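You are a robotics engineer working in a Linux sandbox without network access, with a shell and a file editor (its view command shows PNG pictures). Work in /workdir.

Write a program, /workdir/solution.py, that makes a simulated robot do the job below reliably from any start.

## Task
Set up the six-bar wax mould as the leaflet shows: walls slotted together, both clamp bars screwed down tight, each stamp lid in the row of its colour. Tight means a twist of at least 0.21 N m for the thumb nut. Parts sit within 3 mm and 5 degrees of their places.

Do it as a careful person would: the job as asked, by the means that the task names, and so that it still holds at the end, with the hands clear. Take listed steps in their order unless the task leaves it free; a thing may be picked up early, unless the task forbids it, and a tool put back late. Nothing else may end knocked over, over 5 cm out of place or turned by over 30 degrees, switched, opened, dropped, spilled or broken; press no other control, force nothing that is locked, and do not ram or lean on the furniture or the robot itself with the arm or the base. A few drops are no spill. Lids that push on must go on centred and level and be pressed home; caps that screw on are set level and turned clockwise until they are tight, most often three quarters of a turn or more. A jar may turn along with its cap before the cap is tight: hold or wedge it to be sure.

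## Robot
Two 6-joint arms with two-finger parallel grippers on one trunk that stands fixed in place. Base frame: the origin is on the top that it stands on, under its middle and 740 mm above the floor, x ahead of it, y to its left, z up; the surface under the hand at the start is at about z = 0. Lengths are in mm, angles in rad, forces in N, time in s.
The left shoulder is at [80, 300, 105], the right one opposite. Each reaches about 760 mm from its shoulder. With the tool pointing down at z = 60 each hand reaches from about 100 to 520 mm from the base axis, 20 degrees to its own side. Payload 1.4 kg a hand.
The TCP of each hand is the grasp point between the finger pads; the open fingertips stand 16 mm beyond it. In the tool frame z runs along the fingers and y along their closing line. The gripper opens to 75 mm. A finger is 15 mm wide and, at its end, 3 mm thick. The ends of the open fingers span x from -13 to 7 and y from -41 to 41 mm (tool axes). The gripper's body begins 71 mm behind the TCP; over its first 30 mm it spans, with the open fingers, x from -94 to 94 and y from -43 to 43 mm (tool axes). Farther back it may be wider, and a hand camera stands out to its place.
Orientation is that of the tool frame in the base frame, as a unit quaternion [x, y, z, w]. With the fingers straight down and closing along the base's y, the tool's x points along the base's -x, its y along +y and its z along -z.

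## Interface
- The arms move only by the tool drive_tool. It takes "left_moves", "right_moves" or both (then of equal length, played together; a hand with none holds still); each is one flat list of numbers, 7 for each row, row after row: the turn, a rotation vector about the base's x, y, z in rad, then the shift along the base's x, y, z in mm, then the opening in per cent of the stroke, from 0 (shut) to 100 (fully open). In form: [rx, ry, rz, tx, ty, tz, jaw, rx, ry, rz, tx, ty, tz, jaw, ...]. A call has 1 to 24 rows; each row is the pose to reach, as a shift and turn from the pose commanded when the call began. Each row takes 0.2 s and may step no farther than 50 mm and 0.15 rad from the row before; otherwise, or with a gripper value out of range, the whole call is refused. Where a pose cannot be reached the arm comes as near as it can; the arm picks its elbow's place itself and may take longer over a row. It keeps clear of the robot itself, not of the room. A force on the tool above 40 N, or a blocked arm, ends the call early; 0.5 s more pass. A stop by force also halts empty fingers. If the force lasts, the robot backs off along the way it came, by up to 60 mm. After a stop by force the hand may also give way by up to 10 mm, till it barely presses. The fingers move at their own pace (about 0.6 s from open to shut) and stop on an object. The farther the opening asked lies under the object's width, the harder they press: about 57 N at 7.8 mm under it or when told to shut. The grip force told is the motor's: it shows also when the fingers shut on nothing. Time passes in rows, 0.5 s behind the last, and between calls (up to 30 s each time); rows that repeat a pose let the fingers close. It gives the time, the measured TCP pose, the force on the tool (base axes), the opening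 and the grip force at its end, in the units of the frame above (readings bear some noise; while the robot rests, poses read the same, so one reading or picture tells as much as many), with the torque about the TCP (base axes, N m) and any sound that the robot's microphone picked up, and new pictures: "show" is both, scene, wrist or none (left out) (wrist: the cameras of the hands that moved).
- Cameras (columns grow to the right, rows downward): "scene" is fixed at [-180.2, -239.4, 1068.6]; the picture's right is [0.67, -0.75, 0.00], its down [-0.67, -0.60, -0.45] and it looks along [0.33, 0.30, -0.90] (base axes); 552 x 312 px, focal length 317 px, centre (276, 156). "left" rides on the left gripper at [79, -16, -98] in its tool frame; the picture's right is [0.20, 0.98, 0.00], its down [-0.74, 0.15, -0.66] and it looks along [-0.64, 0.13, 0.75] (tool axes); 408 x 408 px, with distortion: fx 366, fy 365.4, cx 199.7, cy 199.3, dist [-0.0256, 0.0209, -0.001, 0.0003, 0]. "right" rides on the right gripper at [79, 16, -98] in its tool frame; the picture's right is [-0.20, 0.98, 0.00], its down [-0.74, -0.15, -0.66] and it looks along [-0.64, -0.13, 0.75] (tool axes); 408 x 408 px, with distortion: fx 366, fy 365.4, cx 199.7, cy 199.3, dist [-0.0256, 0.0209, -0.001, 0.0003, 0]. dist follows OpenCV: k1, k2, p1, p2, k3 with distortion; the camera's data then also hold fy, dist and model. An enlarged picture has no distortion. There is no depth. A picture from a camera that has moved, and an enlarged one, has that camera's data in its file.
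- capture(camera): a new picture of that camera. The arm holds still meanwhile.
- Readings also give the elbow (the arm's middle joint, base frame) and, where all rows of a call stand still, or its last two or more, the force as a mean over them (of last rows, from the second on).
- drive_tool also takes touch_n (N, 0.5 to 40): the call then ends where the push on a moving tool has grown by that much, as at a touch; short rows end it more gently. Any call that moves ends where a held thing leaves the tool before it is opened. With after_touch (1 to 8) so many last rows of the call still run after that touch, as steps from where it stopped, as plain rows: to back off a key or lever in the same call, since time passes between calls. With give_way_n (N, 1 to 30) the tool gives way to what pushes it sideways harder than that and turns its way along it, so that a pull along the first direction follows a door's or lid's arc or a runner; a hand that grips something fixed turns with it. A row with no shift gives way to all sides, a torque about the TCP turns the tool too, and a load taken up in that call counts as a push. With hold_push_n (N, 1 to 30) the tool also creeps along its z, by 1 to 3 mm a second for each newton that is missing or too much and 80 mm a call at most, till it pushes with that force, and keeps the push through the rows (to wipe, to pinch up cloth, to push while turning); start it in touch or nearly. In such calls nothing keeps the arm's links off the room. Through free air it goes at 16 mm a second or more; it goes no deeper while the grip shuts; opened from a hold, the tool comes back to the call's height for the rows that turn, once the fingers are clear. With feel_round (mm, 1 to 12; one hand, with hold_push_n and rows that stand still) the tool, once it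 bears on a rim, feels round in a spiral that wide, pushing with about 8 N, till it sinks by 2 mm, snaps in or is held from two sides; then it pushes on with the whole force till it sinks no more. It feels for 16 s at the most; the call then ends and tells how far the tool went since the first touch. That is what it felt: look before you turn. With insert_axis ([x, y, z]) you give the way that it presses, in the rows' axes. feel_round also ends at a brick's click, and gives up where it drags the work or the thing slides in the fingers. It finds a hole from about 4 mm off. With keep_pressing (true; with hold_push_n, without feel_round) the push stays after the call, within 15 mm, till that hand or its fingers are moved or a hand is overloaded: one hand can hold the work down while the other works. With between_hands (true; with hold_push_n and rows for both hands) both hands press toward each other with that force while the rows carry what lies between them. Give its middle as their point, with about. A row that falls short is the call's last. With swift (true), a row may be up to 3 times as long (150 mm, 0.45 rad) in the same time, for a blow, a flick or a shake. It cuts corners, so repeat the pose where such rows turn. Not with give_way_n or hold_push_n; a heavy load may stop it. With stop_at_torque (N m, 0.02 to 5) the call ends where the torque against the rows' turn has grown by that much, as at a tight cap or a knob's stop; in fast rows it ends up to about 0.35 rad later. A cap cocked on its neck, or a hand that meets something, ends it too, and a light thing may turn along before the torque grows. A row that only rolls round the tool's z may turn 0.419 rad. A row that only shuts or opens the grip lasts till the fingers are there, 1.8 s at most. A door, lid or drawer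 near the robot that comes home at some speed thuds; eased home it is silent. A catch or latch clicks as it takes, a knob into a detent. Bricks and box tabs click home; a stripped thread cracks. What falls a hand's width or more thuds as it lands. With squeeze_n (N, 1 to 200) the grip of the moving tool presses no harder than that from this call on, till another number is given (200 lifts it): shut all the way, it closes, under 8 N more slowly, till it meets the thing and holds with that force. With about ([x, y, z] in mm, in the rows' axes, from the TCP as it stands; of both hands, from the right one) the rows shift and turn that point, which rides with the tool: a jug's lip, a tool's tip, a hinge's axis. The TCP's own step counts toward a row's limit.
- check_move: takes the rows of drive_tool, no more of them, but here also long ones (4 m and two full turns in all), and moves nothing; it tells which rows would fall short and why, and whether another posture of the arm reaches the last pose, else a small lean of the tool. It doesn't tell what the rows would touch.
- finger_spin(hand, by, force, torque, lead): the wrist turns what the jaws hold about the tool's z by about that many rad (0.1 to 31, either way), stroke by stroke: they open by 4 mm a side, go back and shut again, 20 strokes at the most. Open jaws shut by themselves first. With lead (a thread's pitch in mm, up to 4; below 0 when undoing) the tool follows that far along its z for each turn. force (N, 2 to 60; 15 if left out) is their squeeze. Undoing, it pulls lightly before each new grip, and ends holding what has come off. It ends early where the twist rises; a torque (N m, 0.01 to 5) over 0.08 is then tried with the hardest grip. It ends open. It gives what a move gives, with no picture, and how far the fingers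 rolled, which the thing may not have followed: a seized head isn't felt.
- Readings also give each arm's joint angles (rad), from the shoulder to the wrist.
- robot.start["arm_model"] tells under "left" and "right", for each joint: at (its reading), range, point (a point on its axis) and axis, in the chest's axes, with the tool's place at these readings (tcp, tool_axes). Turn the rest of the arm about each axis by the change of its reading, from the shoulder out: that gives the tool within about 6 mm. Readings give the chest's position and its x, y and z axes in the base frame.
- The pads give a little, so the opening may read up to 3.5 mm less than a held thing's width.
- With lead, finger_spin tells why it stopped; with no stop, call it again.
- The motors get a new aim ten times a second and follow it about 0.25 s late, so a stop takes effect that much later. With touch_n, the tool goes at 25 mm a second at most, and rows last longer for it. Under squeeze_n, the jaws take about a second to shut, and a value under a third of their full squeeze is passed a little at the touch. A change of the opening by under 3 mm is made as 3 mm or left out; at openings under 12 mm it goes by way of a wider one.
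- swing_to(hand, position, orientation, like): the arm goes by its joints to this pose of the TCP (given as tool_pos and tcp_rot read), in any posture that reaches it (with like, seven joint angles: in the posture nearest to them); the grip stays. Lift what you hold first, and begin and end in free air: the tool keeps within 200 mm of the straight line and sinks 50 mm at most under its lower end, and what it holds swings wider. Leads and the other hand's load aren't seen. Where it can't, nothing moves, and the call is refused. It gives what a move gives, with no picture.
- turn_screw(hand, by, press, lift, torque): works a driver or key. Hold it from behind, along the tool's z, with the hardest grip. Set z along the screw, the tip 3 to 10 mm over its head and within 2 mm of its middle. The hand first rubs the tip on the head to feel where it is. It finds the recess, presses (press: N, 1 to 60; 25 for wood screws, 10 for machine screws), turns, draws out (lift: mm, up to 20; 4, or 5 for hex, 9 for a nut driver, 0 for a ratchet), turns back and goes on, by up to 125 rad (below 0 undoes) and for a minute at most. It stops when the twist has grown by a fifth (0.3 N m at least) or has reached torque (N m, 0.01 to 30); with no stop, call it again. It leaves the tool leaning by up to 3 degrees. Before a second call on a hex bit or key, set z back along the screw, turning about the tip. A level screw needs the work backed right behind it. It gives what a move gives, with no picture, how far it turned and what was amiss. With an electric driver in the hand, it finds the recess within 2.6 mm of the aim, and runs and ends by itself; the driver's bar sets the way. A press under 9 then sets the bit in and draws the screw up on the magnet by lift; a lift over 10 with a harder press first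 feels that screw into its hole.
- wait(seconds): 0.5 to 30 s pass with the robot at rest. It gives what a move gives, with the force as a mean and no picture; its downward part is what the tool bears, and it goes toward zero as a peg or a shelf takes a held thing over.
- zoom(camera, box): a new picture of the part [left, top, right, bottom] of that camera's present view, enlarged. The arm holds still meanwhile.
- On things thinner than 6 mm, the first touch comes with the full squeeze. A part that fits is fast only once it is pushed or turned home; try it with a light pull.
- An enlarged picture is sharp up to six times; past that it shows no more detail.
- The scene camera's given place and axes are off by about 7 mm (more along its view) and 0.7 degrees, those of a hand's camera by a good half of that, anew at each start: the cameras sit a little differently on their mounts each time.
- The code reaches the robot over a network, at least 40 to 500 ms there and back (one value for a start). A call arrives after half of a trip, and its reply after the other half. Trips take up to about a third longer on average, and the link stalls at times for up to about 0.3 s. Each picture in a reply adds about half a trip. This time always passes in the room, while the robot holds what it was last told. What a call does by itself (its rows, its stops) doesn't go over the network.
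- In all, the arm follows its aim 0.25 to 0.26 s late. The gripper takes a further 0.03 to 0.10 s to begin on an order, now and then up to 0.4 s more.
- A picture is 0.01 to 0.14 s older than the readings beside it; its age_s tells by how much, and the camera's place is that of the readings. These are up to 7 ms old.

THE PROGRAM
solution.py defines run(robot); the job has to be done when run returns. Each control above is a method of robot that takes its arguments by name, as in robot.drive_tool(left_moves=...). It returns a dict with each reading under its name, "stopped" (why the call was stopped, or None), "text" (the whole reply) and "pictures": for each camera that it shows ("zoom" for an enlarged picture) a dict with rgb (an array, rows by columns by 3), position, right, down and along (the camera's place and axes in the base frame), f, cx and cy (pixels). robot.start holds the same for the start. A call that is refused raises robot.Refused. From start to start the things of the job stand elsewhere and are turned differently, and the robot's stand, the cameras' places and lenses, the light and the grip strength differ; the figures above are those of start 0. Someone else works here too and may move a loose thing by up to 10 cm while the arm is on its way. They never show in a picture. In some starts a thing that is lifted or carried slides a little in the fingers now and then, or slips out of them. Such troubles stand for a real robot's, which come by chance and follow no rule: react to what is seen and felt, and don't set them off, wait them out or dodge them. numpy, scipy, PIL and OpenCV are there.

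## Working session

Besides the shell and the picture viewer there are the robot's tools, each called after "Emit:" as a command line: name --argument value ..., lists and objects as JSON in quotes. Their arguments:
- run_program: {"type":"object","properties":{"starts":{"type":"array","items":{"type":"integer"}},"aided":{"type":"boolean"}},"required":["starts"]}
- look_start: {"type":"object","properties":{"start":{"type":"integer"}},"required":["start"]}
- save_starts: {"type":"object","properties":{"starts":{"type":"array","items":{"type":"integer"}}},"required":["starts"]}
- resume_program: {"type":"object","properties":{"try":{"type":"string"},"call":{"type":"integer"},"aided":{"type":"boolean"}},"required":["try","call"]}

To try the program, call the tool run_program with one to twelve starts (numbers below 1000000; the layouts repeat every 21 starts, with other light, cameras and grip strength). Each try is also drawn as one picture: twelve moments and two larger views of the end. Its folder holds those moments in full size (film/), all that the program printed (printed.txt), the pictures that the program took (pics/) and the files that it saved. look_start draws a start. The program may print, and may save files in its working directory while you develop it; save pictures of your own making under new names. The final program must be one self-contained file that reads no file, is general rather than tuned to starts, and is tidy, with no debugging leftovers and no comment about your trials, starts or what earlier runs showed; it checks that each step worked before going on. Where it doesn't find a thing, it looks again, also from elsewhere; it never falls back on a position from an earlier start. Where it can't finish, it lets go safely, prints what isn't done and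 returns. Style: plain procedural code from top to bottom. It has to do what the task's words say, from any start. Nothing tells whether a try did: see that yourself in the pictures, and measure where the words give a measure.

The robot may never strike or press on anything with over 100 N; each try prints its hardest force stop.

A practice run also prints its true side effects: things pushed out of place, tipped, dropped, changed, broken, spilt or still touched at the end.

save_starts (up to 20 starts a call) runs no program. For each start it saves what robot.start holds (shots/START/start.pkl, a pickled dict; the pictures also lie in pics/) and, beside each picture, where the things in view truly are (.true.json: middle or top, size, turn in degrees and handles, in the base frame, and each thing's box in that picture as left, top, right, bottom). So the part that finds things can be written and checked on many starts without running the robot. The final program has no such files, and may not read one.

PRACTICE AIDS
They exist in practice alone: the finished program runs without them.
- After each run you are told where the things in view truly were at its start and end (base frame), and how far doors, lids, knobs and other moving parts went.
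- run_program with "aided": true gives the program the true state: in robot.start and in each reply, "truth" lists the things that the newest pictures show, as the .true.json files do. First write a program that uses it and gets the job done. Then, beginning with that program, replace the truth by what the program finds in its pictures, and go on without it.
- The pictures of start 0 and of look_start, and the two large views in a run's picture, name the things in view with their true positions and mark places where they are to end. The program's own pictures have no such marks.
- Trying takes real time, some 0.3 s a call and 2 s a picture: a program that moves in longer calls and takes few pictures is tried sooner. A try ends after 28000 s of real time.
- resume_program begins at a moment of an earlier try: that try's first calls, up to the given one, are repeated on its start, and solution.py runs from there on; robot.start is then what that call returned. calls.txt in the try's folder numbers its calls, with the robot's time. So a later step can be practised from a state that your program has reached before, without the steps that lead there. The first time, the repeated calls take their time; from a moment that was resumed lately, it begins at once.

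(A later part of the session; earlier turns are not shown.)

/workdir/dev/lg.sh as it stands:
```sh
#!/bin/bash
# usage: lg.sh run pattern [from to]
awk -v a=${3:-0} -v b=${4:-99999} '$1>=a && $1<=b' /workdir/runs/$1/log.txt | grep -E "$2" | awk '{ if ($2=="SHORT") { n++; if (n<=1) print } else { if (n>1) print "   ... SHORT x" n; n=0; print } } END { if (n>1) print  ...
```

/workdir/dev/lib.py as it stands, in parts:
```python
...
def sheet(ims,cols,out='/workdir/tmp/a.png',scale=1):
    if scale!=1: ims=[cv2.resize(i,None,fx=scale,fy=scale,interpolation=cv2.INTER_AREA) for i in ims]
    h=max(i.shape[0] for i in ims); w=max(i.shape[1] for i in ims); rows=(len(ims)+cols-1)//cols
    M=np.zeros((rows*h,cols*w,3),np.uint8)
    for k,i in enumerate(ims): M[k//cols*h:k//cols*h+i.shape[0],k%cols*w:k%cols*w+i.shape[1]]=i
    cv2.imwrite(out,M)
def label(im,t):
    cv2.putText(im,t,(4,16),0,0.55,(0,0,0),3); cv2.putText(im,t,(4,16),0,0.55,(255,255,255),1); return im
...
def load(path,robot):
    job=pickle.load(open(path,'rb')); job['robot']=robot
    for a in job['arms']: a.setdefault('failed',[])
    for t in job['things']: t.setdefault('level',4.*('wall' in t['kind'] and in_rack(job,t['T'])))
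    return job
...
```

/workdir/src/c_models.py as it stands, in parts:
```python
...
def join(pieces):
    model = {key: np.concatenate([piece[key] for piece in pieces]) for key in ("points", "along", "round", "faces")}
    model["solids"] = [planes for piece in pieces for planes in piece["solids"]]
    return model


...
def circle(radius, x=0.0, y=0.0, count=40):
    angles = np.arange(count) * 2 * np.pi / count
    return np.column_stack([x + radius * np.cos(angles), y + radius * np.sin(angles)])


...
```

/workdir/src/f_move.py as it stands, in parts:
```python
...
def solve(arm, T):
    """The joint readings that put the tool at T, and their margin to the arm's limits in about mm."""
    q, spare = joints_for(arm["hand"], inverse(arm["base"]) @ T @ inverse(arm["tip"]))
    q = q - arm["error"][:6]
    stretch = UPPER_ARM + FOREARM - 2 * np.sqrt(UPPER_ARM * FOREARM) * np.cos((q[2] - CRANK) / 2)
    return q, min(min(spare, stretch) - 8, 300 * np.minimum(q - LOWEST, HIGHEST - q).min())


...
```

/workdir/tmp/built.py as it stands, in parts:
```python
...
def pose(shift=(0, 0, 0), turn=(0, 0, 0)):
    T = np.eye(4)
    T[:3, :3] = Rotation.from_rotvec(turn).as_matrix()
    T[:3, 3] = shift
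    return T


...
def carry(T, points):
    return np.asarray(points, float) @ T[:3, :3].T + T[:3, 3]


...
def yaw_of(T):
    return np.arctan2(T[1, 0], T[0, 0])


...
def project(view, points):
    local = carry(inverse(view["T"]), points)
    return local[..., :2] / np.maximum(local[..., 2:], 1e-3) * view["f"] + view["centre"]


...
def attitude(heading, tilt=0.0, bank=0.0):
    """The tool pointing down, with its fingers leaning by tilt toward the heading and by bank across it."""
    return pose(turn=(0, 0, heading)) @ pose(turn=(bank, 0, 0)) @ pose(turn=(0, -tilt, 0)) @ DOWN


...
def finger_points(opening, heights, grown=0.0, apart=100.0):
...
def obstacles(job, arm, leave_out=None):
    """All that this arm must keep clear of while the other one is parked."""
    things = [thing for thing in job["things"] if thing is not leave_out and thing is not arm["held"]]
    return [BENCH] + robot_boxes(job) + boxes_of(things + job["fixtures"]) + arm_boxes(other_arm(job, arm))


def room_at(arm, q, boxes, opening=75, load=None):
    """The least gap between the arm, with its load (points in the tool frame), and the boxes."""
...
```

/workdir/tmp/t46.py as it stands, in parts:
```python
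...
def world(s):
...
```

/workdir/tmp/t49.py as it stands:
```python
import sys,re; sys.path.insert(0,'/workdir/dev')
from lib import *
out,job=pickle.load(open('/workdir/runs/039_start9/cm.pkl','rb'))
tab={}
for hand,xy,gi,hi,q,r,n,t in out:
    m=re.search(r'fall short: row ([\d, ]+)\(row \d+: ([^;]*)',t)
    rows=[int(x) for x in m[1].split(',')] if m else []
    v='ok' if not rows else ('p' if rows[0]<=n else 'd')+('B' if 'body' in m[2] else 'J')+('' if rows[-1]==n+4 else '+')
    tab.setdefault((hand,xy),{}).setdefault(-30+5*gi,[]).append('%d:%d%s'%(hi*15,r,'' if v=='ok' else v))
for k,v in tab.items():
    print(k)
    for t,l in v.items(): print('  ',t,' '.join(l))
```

```bash
cd /workdir; for r in 038_start13 038_start17; do echo $r; W=150 dev/lg.sh $r "survey|MOVE|OUTCOME|NOPATH|SHORT" | head -14; done
cat > tmp/t50.py <<'E'
import sys; sys.path.insert(0,'/workdir/dev')
from lib import *
run=sys.argv[1]; P=np.array(eval(sys.argv[2]),float)
V=pickle.load(open(f'/workdir/runs/{run}/views.pkl','rb')); ims=[]
for i,v in enumerate(V):
    u=project(v,P); ok=((u>-10)&(u<418)).all(1)
    if ok.any():
        im=np.ascontiguousarray(v['rgb'][:,:,::-1])
        for x in u[ok]: cv2.circle(im,tuple(int(c) for c in x),22,(0,0,255),1)
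        ims.append(label(im,'%d %s'%(i,v['arm']['hand'])))
print(len(V),len(ims)); sheet(ims[:12],4)
E
python3 tmp/t50.py 038_start13 "[(32,155,10),(37,-125,10),(148,162,10)]"
```

```text
038_start13
67   NOPATH right [-2.42 -0.31  2.    1.43  0.06 -1.58] [ 0.9  -0.48  2.03  1.33  0.56 -1.82]
75   NOPATH right [-2.42 -0.31  2.    1.43  0.06 -1.58] [ 1.08 -0.48  1.99  1.37  0.46 -1.39]
83   NOPATH right [-2.42 -0.31  2.    1.43  0.06 -1.58] [ 0.79 -0.48  2.06  1.44  0.64 -1.07]
104   NOPATH right [ 1.54 -0.59  2.11  1.35  0.62 -1.33] [-2.48 -0.62  2.05  1.42  0.42 -1.49]
112   NOPATH right [ 1.54 -0.59  2.11  1.35  0.62 -1.33] [-2.3  -0.46  1.93  1.43  0.3  -1.68]
120   NOPATH right [ 1.54 -0.59  2.11  1.35  0.62 -1.33] [-1.95 -0.53  1.97  1.43  0.1  -1.45]
128   NOPATH right [ 1.54 -0.59  2.11  1.35  0.62 -1.33] [-2.04 -0.32  2.02  1.41  0.32 -1.42]
136   NOPATH right [ 1.54 -0.59  2.11  1.35  0.62 -1.33] [-2.17 -0.37  2.07  1.37  0.38 -1.86]
144   NOPATH right [ 1.54 -0.59  2.11  1.35  0.62 -1.33] [-1.62 -0.26  1.95  1.44  0.06 -1.32]
152   NOPATH right [ 1.54 -0.59  2.11  1.35  0.62 -1.33] [-1.75 -0.42  2.    1.34  0.55 -1.77]
160   NOPATH right [ 1.54 -0.59  2.11  1.35  0.62 -1.33] [-0.95 -0.74  1.98  1.36  0.05 -1.87]
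168   NOPATH right [ 1.54 -0.59  2.11  1.35  0.62 -1.33] [-1.58 -0.42  1.97  1.38  0.46 -1.34]
318   survey views 51 lacking [('bar', ('dark',)), ('nut', ('brass', 'wood', 'light', 'orange'))] [('orange', 'red'), ('green',), ('blue',)]
364   NOPATH right [ 1.29 -0.46  2.16  1.33  0.51 -1.04] [-2.09 -0.55  1.98  1.42  0.25 -1.9 ]
038_start17
99   NOPATH right [ 1.57 -0.74  2.29  1.06  0.85 -1.43] [-2.39 -0.51  2.07  1.35 -0.31 -1.95]
124   NOPATH right [-1.59 -0.3   1.89  1.29 -0.68  1.85] [-1.44 -0.61  2.02  1.46 -0.03 -1.92]
132   NOPATH right [-1.59 -0.3   1.89  1.29 -0.68  1.85] [-2.11 -0.34  2.05  1.42  0.32 -1.33]
209   NOPATH left [-1.45 -0.64  2.09  1.41 -0.54  1.85] [ 2.46 -0.31  1.99  1.43 -0.07  1.54]
217   NOPATH left [-1.45 -0.64  2.09  1.41 -0.54  1.85] [ 2.1  -0.18  1.96  1.46  0.16  1.91]
225   NOPATH left [-1.45 -0.64  2.09  1.41 -0.54  1.85] [ 2.24 -0.51  1.81  1.46 -0.35  1.75]
233   NOPATH left [-1.45 -0.64  2.09  1.41 -0.54  1.85] [ 2.31 -0.55  2.04  1.3  -0.37  1.68]
241   NOPATH left [-1.45 -0.64  2.09  1.41 -0.54  1.85] [ 2.19 -0.37  1.88  1.35 -0.28  1.8 ]
249   NOPATH left [-1.45 -0.64  2.09  1.41 -0.54  1.85] [ 2.28 -0.78  2.07  1.36 -0.6   1.8 ]
257   NOPATH left [-1.45 -0.64  2.09  1.41 -0.54  1.85] [ 2.19 -0.41  2.    1.28 -0.53  1.88]
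265   NOPATH left [-1.45 -0.64  2.09  1.41 -0.54  1.85] [ 1.39 -0.7   1.98  1.32 -0.    1.94]
273   NOPATH left [-1.45 -0.64  2.09  1.41 -0.54  1.85] [ 1.76 -0.63  1.94  1.37 -0.48  1.74]
281   NOPATH left [-1.45 -0.64  2.09  1.41 -0.54  1.85] [ 1.91 -0.25  1.88  1.38 -0.58  1.59]
396   survey views 65 lacking [('nut', ('brass', 'wood', 'light', 'orange'))] [('orange', 'red'), ('green',), ('blue',)]
51 6
```

View /workdir/tmp/a.png

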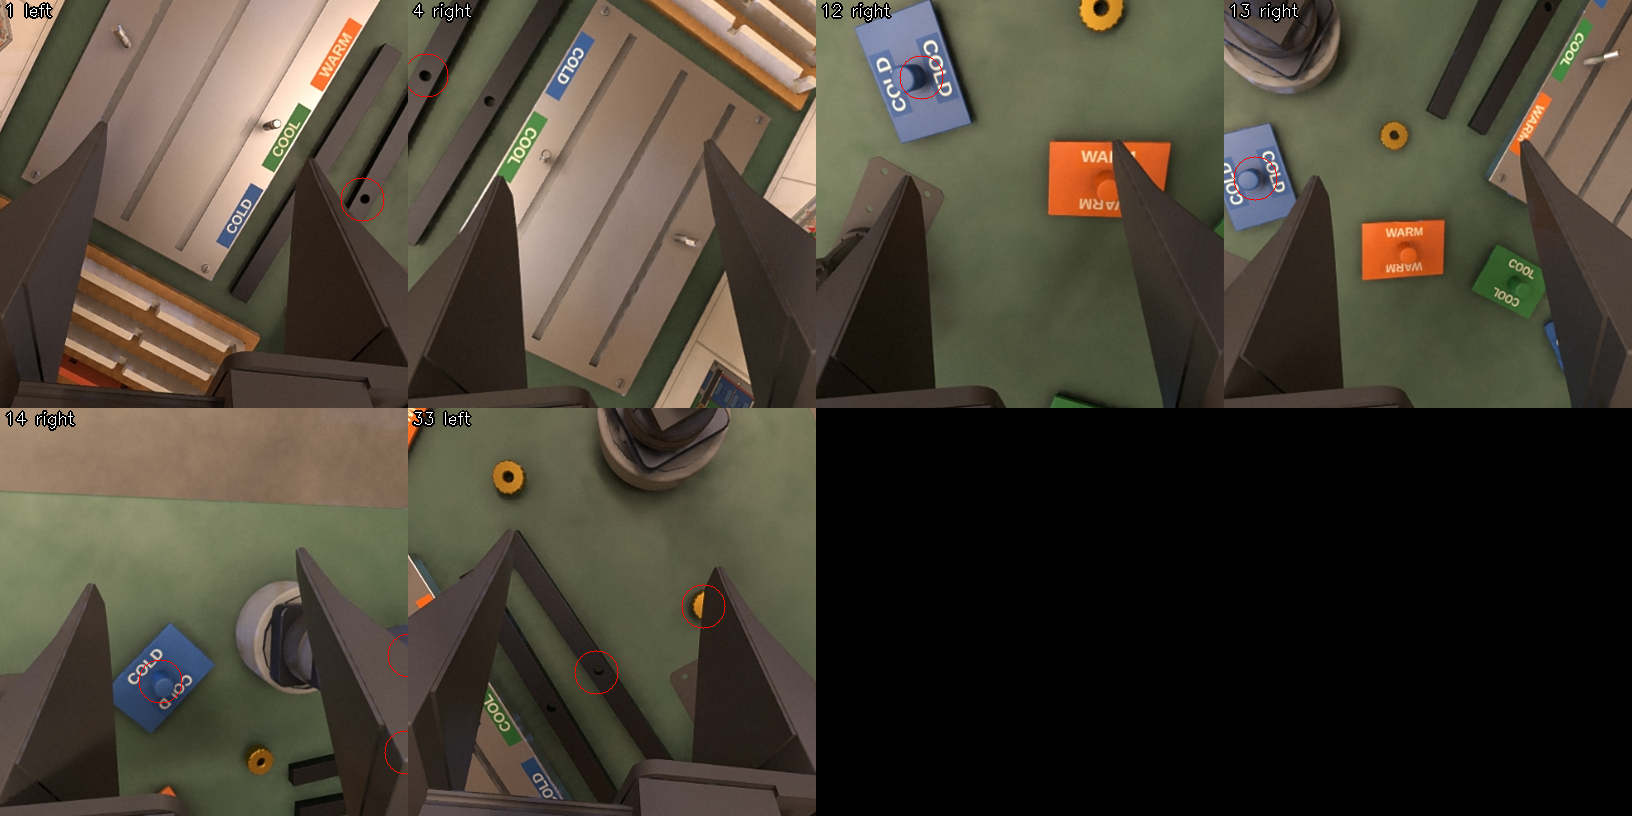

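```bash
cd /workdir; ls runs/038_start13/film | head -20; python3 - <<'E'
import cv2,glob
fs=sorted(glob.glob('/workdir/runs/038_start13/film/*'))
ims=[cv2.imread(f) for f in fs[:12]]
print([i.shape for i in ims][:3])
import numpy as np
cv2.imwrite('/workdir/tmp/a.png',np.vstack([np.hstack(ims[0:2]),np.hstack(ims[4:6])]))
E
python3 tmp/t49.py | cut -c1-200
```

```text
00_0s.png
01_52s.png
02_120s.png
03_195s.png
04_322s.png
05_499s.png
06_762s.png
07_944s.png
08_1165s.png
09_1436s.png
10_1860s.png
11_2288s.png
[(400, 640, 3), (400, 640, 3), (400, 640, 3)]
('left', (58, -173))
   -30 15:0pB 30:2pB
   -20 0:-9pB 15:-4pB 30:0pB
   -10 0:-9pB 15:-7pB 30:0pB 150:-4pB 165:-9pB 180:-10pB
   0 0:-9pB 15:-10pB 165:-10pB 180:-9pB
   10 0:-9pB 180:-9pB 270:-3pJ
   20 0:-10pB 180:-10pB 240:-11pB 255:3dB 270:-9dB 285:-9dB 300:-9pB
   30 240:-2pB 255:5dB
   40 210:-11pB 225:-2pB 240:5pB 255:5 330:-11pB
('left', (-2, -168))
   -30 0:-5pB 15:4dB
   -20 0:-5dB 15:0dB
   -10 0:-5dB 15:-2dB
   0 0:-4dB 15:1dB
   10 0:-5dB 165:-9 180:-9 195:-8 210:-7 270:0dB 285:0 300:2 315:-6
   20 180:-4 195:-1 210:-5 255:-11 270:-9 300:-9 315:-5 330:-10
   30 180:-4dB 195:-1dB 210:-6 225:-11
   40 180:-4dB 195:-2dB 210:-6 225:1
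('left', (32, 155))
   -30 0:-10dB 165:-4 180:5pB 195:-4pB 330:3 345:1dB
   -20 0:-8dB 165:-7 180:0pB 195:-1 315:-11 330:5 345:-3dB
   -10 0:-11dB 165:-6 180:-4 195:-3pB 315:-4 330:0 345:-6dB
   0 0:-11dB 165:-8dB 180:-9 195:-2 210:-6 300:-8 315:-6dB 330:-7dB 345:-7dB
   10 0:-8dB 165:-9dB 180:-11dB 210:-1 300:-5dB 315:-8dB 345:-6dB
   20 165:-8 180:-8dB 300:-6dB 345:-8
   30 180:-11dB 345:-8
('left', (116, -184))
   -30 15:5 30:5 165:-11pB
   -20 15:5 30:-3
   -10 15:3
   0 15:-2
   10 240:-4dJ
   20 210:-9 225:-9 240:5 255:3dB 270:1dB
   30 210:4 225:3 240:5 255:5 270:5dB 285:-4dB
   40 195:0 210:5 225:5 240:5 255:5 270:5 285:-6dB 300:-3dB
('right', (58, -173))
   -30 15:-3pB 30:2pB 45:-11pB 165:0pB
   -20 30:0pB 45:-10pB 150:-6pB 165:-10pB
   -10 30:-3pB 45:-11pB 150:-2pB
   0 45:-8pB 135:-11pB
   10 45:-10pB 135:-10pB
('right', (-2, -168))
   -30 15:-11dB 30:0 150:-4 165:5pB
   -20 15:-10dB 30:-4 75:-5pB 150:-9 165:5pB 180:5pB
   -10 30:-8 75:-6pB 165:5pB 180:5pB 195:-6 210:-7
   0 30:-9 45:-8 60:-4 75:-9 165:5pB 180:-4pB+ 195:-11 210:-10
   10 15:-10 30:-7 60:-9 75:-4 165:-3 195:-11 210:-11
   20 30:-10 75:-9dB 195:-10dB 210:-10pB+
   30 30:-10
('right', (32, 155))
   -30 0:5dB 330:3 345:5dB
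   -20 0:5dB 330:5 345:5dB
   -10 0:5dB 15:-8dB 345:5dB
   0 0:5dB 150:-9dB 165:-7dB 180:-7 195:-4 210:-6 345:5dB
   10 0:5dB 15:-9dB 60:-9 75:-8 90:-8dB 105:-5dB 150:-4 165:0 180:5dB 195:2dB 345:2
   20 0:5 15:-5dB 30:-11dB 45:-9 120:-3dB 135:-11dB 150:-11 165:1 180:5dB
   30 15:-8 30:-10 120:5 135:1 150:-2 165:0 180:5dB
   40 120:0 135:0 150:3 165:4 180:5dB
('right', (116, -184))
   -30 0:5 15:-6 60:-6 75:-8 120:0dB 135:0pB 345:-6
   -20 0:3 15:-4 120:0dB 135:-5dB
   -10 0:-7 15:-3 120:0dB
   0 15:-2 120:-7dB
   10 105:-11dB
```

View /workdir/tmp/a.png

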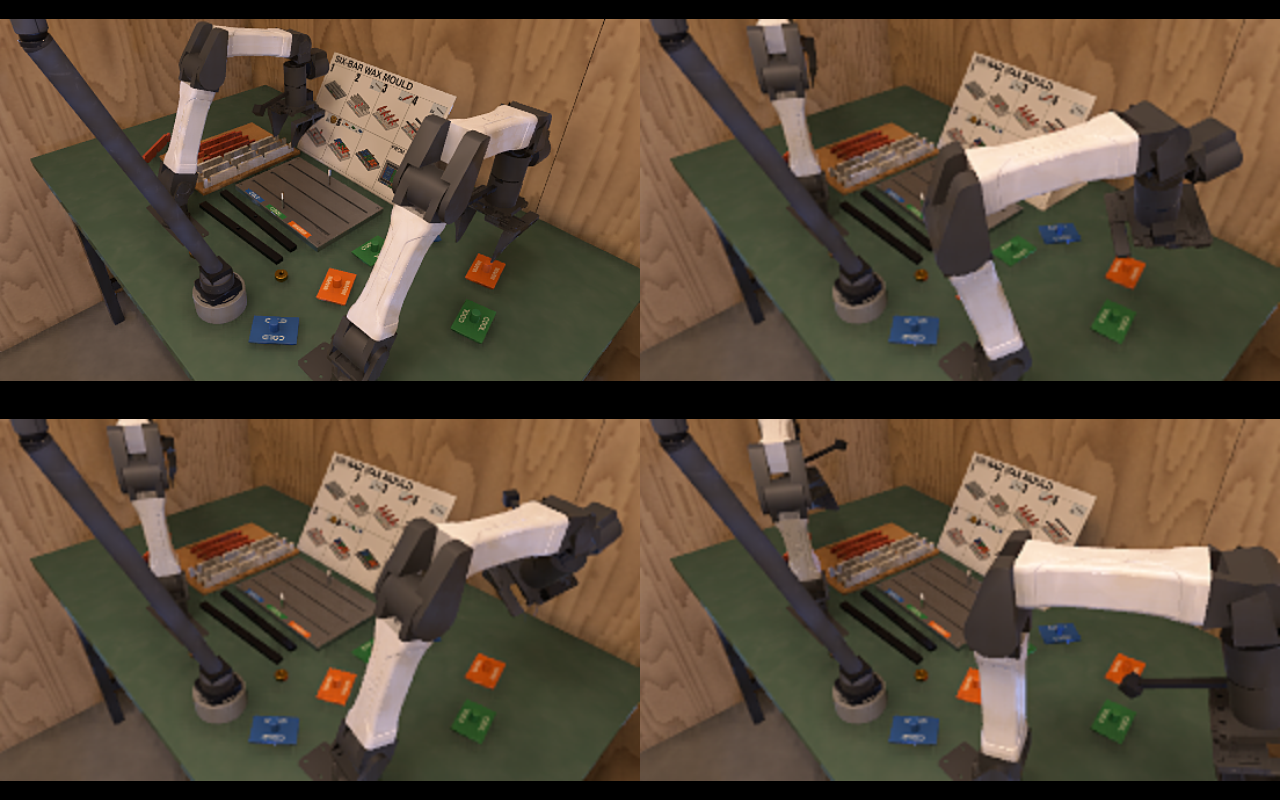

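```bash
cd /workdir; cat tmp/t47.py; python3 - <<'E'
import sys; sys.path.insert(0,'/workdir/dev')
from lib import *
d=pickle.load(open('/workdir/runs/034_start11/cm.pkl','rb'))
print(type(d),len(d)); print(d[0][:3] if isinstance(d,tuple) else d[:3])
out,job=pickle.load(open('/workdir/runs/039_start9/cm.pkl','rb'))
print(len(out)); print(out[5])
E
```

```text
import sys,re; sys.path.insert(0,'/workdir/dev')
from lib import *
out,job=pickle.load(open('/workdir/runs/034_start11/cm.pkl','rb')); L,R=job['arms']
ab=arm_boxes(R)
G={'standbox':STAND[:1],'mast':STAND[1:],'own':pedestal(L)[:1],'ownfoot':pedestal(L)[1:],'ped':pedestal(R)[:1],'pedfoot':pedestal(R)[1:],'oupper':ab[:1],'orest':ab[1:]}
def rooms(q):
    bends,tool=body_of(L,q); hp=hand_points(40); P=carry(tool,hp)
    fin=hp[:,2]>-60; cam=(hp[:,0]>30)
    spine=np.vstack([np.linspace(bends[1],bends[2],7),np.linspace(bends[3],carry(tool,(-OFFSET,0,-110)),3)])
    r={}
    for k,b in G.items():
        d=distances(P,b); r[k,'fin']=d[fin].min(); r[k,'cam']=d[cam].min(); r[k,'body']=d[~fin&~cam].min(); r[k,'spine']=distances(spine,b).min()-45
    up=bends[1]-bends[0]; al=np.clip((P-bends[0])@up/UPPER_ARM**2,0,1); d=np.linalg.norm(P-bends[0]-np.outer(al,up),axis=1)-55
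    r['upper','fin']=d[fin].min(); r['upper','cam']=d[cam].min(); r['upper','body']=d[~fin&~cam].min()
    return r
res={}; other=0
for path,t in out:
    if t.startswith('every'):
        r=rooms(path[-1]); k=min(r,key=r.get); res.setdefault(k,[]).append('<%d'%r[k]); continue
    m=re.search(r'\(row (\d+): ([^;]*)',t)
    if not m or 'body' not in m[2] and 'other' not in m[2]: other+=1; continue
    i=int(m[1])-1; r=rooms(path[i]); k=min(r,key=r.get); res.setdefault(k,[]).append(('%d' if i>8 else '[%d]')%r[k])
for k in sorted(res): print(k,' '.join(sorted(res[k],key=lambda x:int(x.strip('<[]')))))
print(other)
print()
rows=[]
for path,t in out:
    m=re.search(r'\(row (\d+): ([^;]*)',t)
    if not m or 'body' not in m[2]: continue
    i=int(m[1])-1; r=rooms(path[i]); k=min(r,key=r.get)
    if r[k]>-2 and i>8:
        bends,tool=body_of(L,path[i])
        rows.append((k,r[k],path[i],tool[:3,3],tool[:3,0],tool[:3,2],bends[2],bends[3],r['mast','spine']))
for x in sorted(rows,key=lambda x:(x[0],x[1])): print(x[0],'%d'%x[1],'q',x[2],'tcp',x[3].round(),'x',x[4],'z',x[5],'wr',x[6].round(),x[7].round(),'%d'%x[8])
<class 'tuple'> 2
[(array([[-0.27, -0.05,  1.43,  1.28, -0.02, -0.04],
       [-0.55, -0.01,  1.36,  1.25, -0.04, -0.08],
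       [-0.82,  0.04,  1.29,  1.22, -0.05, -0.13],
       [-1.09,  0.08,  1.22,  1.19, -0.07, -0.17],
       [-1.37,  0.12,  1.16,  1.17, -0.09, -0.21],
       [-1.37,  0.35,  1.08,  1.14, -0.1 , -0.21],
       [-1.37,  0.58,  1.01,  1.11, -0.1 , -0.21],
       [-1.37,  0.56,  1.15,  0.98, -0.1 , -0.21],
       [-1.37,  0.55,  1.29,  0.85, -0.1 , -0.21],
       [-1.37,  0.56,  1.28,  0.85, -0.1 , -0.21],
       [-1.37,  0.58,  1.27,  0.85, -0.1 , -0.21],
       [-1.37,  0.59,  1.26,  0.85, -0.1 , -0.21],
       [-1.37,  0.61,  1.25,  0.84, -0.1 , -0.21],
       [-1.37,  0.62,  1.23,  0.84, -0.1 , -0.21],
       [-1.37,  0.63,  1.22,  0.84, -0.1 , -0.21],
       [-1.38,  0.65,  1.21,  0.84, -0.1 , -0.21],
       [-1.38,  0.66,  1.19,  0.84, -0.1 , -0.2 ],
       [-1.38,  0.68,  1.18,  0.84, -0.1 , -0.2 ],
       [-1.38,  0.69,  1.17,  0.84, -0.1 , -0.2 ],
       [-1.38,  0.71,  1.15,  0.84, -0.1 , -0.2 ],
       [-1.38,  0.72,  1.13,  0.84, -0.1 , -0.2 ],
       [-1.38,  0.74,  1.12,  0.84, -0.1 , -0.2 ],
       [-1.38,  0.75,  1.1 ,  0.84, -0.1 , -0.2 ],
       [-1.39,  0.77,  1.08,  0.84, -0.1 , -0.2 ]]), 'every row is in reach'), (array([[-0.15, -0.2 ,  1.62,  1.19, -0.06, -0.08],
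       [-0.31, -0.29,  1.74,  1.08, -0.13, -0.17],
       [-0.46, -0.39,  1.87,  0.97, -0.19, -0.25],
       [-0.61, -0.49,  1.99,  0.86, -0.26, -0.34],
       [-0.76, -0.58,  2.12,  0.75, -0.32, -0.43],
       [-0.76, -0.51,  2.25,  0.63, -0.35, -0.43],
       [-0.76, -0.43,  2.38,  0.51, -0.38, -0.43],
       [-0.76, -0.39,  2.48,  0.37, -0.38, -0.43],
       [-0.76, -0.35,  2.59,  0.23, -0.38, -0.43],
       [-0.76, -0.37,  2.6 ,  0.23, -0.38, -0.42],
       [-0.76, -0.39,  2.61,  0.24, -0.38, -0.42],
       [-0.76, -0.41,  2.62,  0.25, -0.38, -0.42],
       [-0.76, -0.43,  2.63,  0.26, -0.38, -0.42],
       [-0.76, -0.45,  2.64,  0.27, -0.37, -0.42],
       [-0.76, -0.47,  2.65,  0.28, -0.37, -0.42],
       [-0.77, -0.49,  2.66,  0.29, -0.37, -0.42],
       [-0.77, -0.52,  2.67,  0.3 , -0.37, -0.42],
       [-0.77, -0.54,  2.68,  0.31, -0.37, -0.42],
       [-0.77, -0.56,  2.69,  0.33, -0.37, -0.42],
       [-0.77, -0.58,  2.7 ,  0.34, -0.37, -0.42],
       [-0.77, -0.61,  2.71,  0.35, -0.37, -0.42],
       [-0.77, -0.63,  2.72,  0.37, -0.37, -0.42],
       [-0.77, -0.65,  2.73,  0.38, -0.37, -0.42],
       [-0.77, -0.68,  2.74,  0.4 , -0.37, -0.42]]), 'every row is in reach'), (array([[ 0.41, -0.17,  1.58,  1.29, -0.03, -0.27],
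       [ 0.82, -0.24,  1.67,  1.28, -0.05, -0.55],
       [ 1.24, -0.31,  1.77,  1.27, -0.08, -0.83],
       [ 1.65, -0.38,  1.86,  1.26, -0.1 , -1.11],
       [ 2.06, -0.45,  1.95,  1.24, -0.13, -1.38],
       [ 2.06, -0.35,  2.04,  1.23, -0.14, -1.38],
       [ 2.06, -0.25,  2.14,  1.22, -0.15, -1.38],
       [ 2.06, -0.22,  2.24,  1.09, -0.15, -1.38],
       [ 2.06, -0.2 ,  2.35,  0.96, -0.15, -1.38],
       [ 2.06, -0.21,  2.36,  0.96, -0.15, -1.38],
       [ 2.05, -0.23,  2.38,  0.96, -0.15, -1.37],
       [ 2.05, -0.24,  2.39,  0.96, -0.15, -1.37],
       [ 2.04, -0.25,  2.41,  0.96, -0.15, -1.36],
       [ 2.04, -0.27,  2.42,  0.96, -0.15, -1.35],
       [ 2.03, -0.28,  2.44,  0.95, -0.15, -1.35],
       [ 2.02, -0.3 ,  2.45,  0.95, -0.15, -1.34],
       [ 2.02, -0.31,  2.47,  0.95, -0.15, -1.33],
       [ 2.01, -0.33,  2.48,  0.95, -0.15, -1.33],
       [ 2.  , -0.34,  2.49,  0.95, -0.15, -1.32],
       [ 2.  , -0.36,  2.51,  0.95, -0.15, -1.31],
       [ 1.99, -0.37,  2.52,  0.95, -0.15, -1.3 ],
       [ 1.98, -0.39,  2.54,  0.95, -0.15, -1.3 ],
       [ 1.97, -0.41,  2.55,  0.95, -0.15, -1.29],
       [ 1.96, -0.42,  2.56,  0.96, -0.15, -1.28]]), 'every row is in reach')]
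250
('left', (58, -173), 4, 0, array([-1.42,  0.91,  0.96,  1.3 , -0.17,  1.42]), np.float64(-9.99999999999983), 15, "left hand would fall short: row 14, 15, 16, 17, 18, 19 (row 14: the arm would meet the robot's body; short by 8.0 mm and 0.035 rad; no clear posture reaches the last pose from here)")
```

```bash
cd /workdir; cat > tmp/t51.py <<'E'
import sys; sys.path.insert(0,'/workdir/dev'); sys.path.insert(0,'/workdir/tmp')
from t46 import *
for s in (0,8,18):
    job=world(s); arm=job['arms'][0]
    W=max([t for t in job['things'] if t['kind']=='short wall'],key=lambda t:t['T'][1,3])
    print(s,W['T'][:3,3].round(),yaw_of(W['T'])/DEG,[(t['kind'],t['T'][:2,3].round()) for t in job['things'] if t is not W and np.linalg.norm(t['T'][:3,3]-W['T'][:3,3])<230])
    boxes=obstacles(job,arm,W)
    for yaw in (0,10,20,30,40,50,60):
      line=[]
      for bank in (0,10,15,20,25,30,35,40,45):
        best=(-99,)
        for sy,sb,tw,spot,tilt in product((1,-1) if yaw else (1,),(1,-1) if bank else (1,),(0,180),(-76,-40,0,40,76),range(-40,46,10)):
            tool=pose(turn=(0,0,(tw+sy*yaw)*DEG))@attitude(0,tilt*DEG,sb*bank*DEG)@pose(-PAD)
            f=finger_points(26,FINGER_Z); f=np.vstack([f,f*[1,-1,1]])
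            tool=W['T']@pose((spot,0,4-carry(tool,f)[:,2].min()))@tool
            q,sp=solve(arm,tool)
            if sp>best[0] and room_at(arm,q,boxes,26)>1.5: best=(sp,spot,tilt)
        line.append('%4d%s'%(best[0],'(%d,%d)'%best[1:] if best[0]>3 else ''))
      print('  yaw',yaw,' '.join(line))
E
python3 tmp/t51.py
```

```text
0 [425. 728.   0.] -38.0 [('short wall', array([376., 592.]))]
  yaw 0  -99  -11    8(76,40)   29(76,30)   50(-76,20)   72(-76,20)   93(-40,10)  113(-40,10)  133(-40,10)
  yaw 10  -11   15(76,-30)   32(76,-30)   50(76,40)   70(76,40)   88(76,40)  103(-76,30)  122(-76,30)  136(-40,20)
  yaw 20   15(40,-40)   37(40,-30)   50(76,40)   67(76,40)   85(40,40)  103(40,40)  118(0,40)  135(0,40)  135(-40,20)
  yaw 30   25(-40,-40)   48(76,40)   64(40,40)   81(40,40)   97(40,40)  112(40,40)  125(-40,40)  141(-40,40)  129(-76,20)
  yaw 40   34(76,40)   61(40,40)   75(-76,40)   90(-76,40)  104(0,40)  118(0,40)  132(-40,40)  146(-40,40)  119(-76,20)
  yaw 50   48(40,40)   71(-76,40)   83(0,40)   95(0,40)  107(0,40)  119(-40,40)  132(-40,40)  144(-40,40)  103(40,20)
  yaw 60   59(40,40)   77(0,40)   86(0,40)   96(-40,40)  106(-40,40)  116(-40,40)  127(-76,40)  137(-76,40)   86(76,20)
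8 [397. 707.   0.] 140.0 [('long wall', array([376., 484.])), ('short wall', array([376., 556.])), ('short wall', array([376., 592.])), ('short wall', array([376., 628.]))]
  yaw 0  -40   19(76,-10)   40(76,30)   61(76,30)   82(76,30)  104(0,10)  125(0,10)  143(76,20)  157(76,10)
  yaw 10   10(76,-30)   40(76,-20)   59(76,-20)   77(76,-20)   94(-40,30)  114(-40,30)  131(0,30)  149(-40,20)  162(76,20)
  yaw 20   30(-40,-30)   58(-40,40)   77(-40,40)   96(-40,40)  115(-40,40)  133(-40,40)  142(-40,30)  155(40,40)  155(76,20)
  yaw 30   43(40,-40)   77(-40,40)   94(-40,40)  107(0,40)  125(0,40)  142(0,40)  144(0,30)  161(76,40)  142(76,20)
  yaw 40   62(-40,40)   92(-40,40)  107(-40,40)  122(-40,40)  135(0,40)  150(0,40)  155(76,40)  170(76,40)  144(0,20)
  yaw 50   79(40,40)  103(40,40)  115(-40,40)  127(0,40)  139(0,40)  152(0,40)  159(76,40)  173(76,40)  125(0,20)
  yaw 60   87(0,40)  108(0,40)  118(0,40)  128(0,40)  134(76,40)  146(76,40)  128(76,30)  169(76,40)  111(-40,20)
18 [464. 842.   0.] 131.0 [('short wall', array([376., 692.])), ('short wall', array([376., 728.]))]
  yaw 0  -99  -99  -99  -99  -99  -99   -3   14(-40,20)   18(-40,20)
  yaw 10  -99  -99  -99  -99  -99  -13    5(-40,30)   19(-76,0)   27(-76,10)
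  yaw 20  -99  -99  -99  -99  -14   -4   11(-76,-10)   18(0,30)   25(0,20)
  yaw 30  -99  -99  -99  -14  -12    5(-76,40)   13(-76,30)   22(-40,-10)   24(0,20)
  yaw 40  -99  -99  -99   -8    0   16(-76,40)   14(0,40)   30(0,40)   13(40,0)
  yaw 50  -99  -99  -12   -1    1   15(-40,40)   10(40,40)   24(40,40)    1
  yaw 60  -99  -99  -10   -3    4(-40,40)   16(-40,40)   12(40,40)   24(40,40)  -18
```

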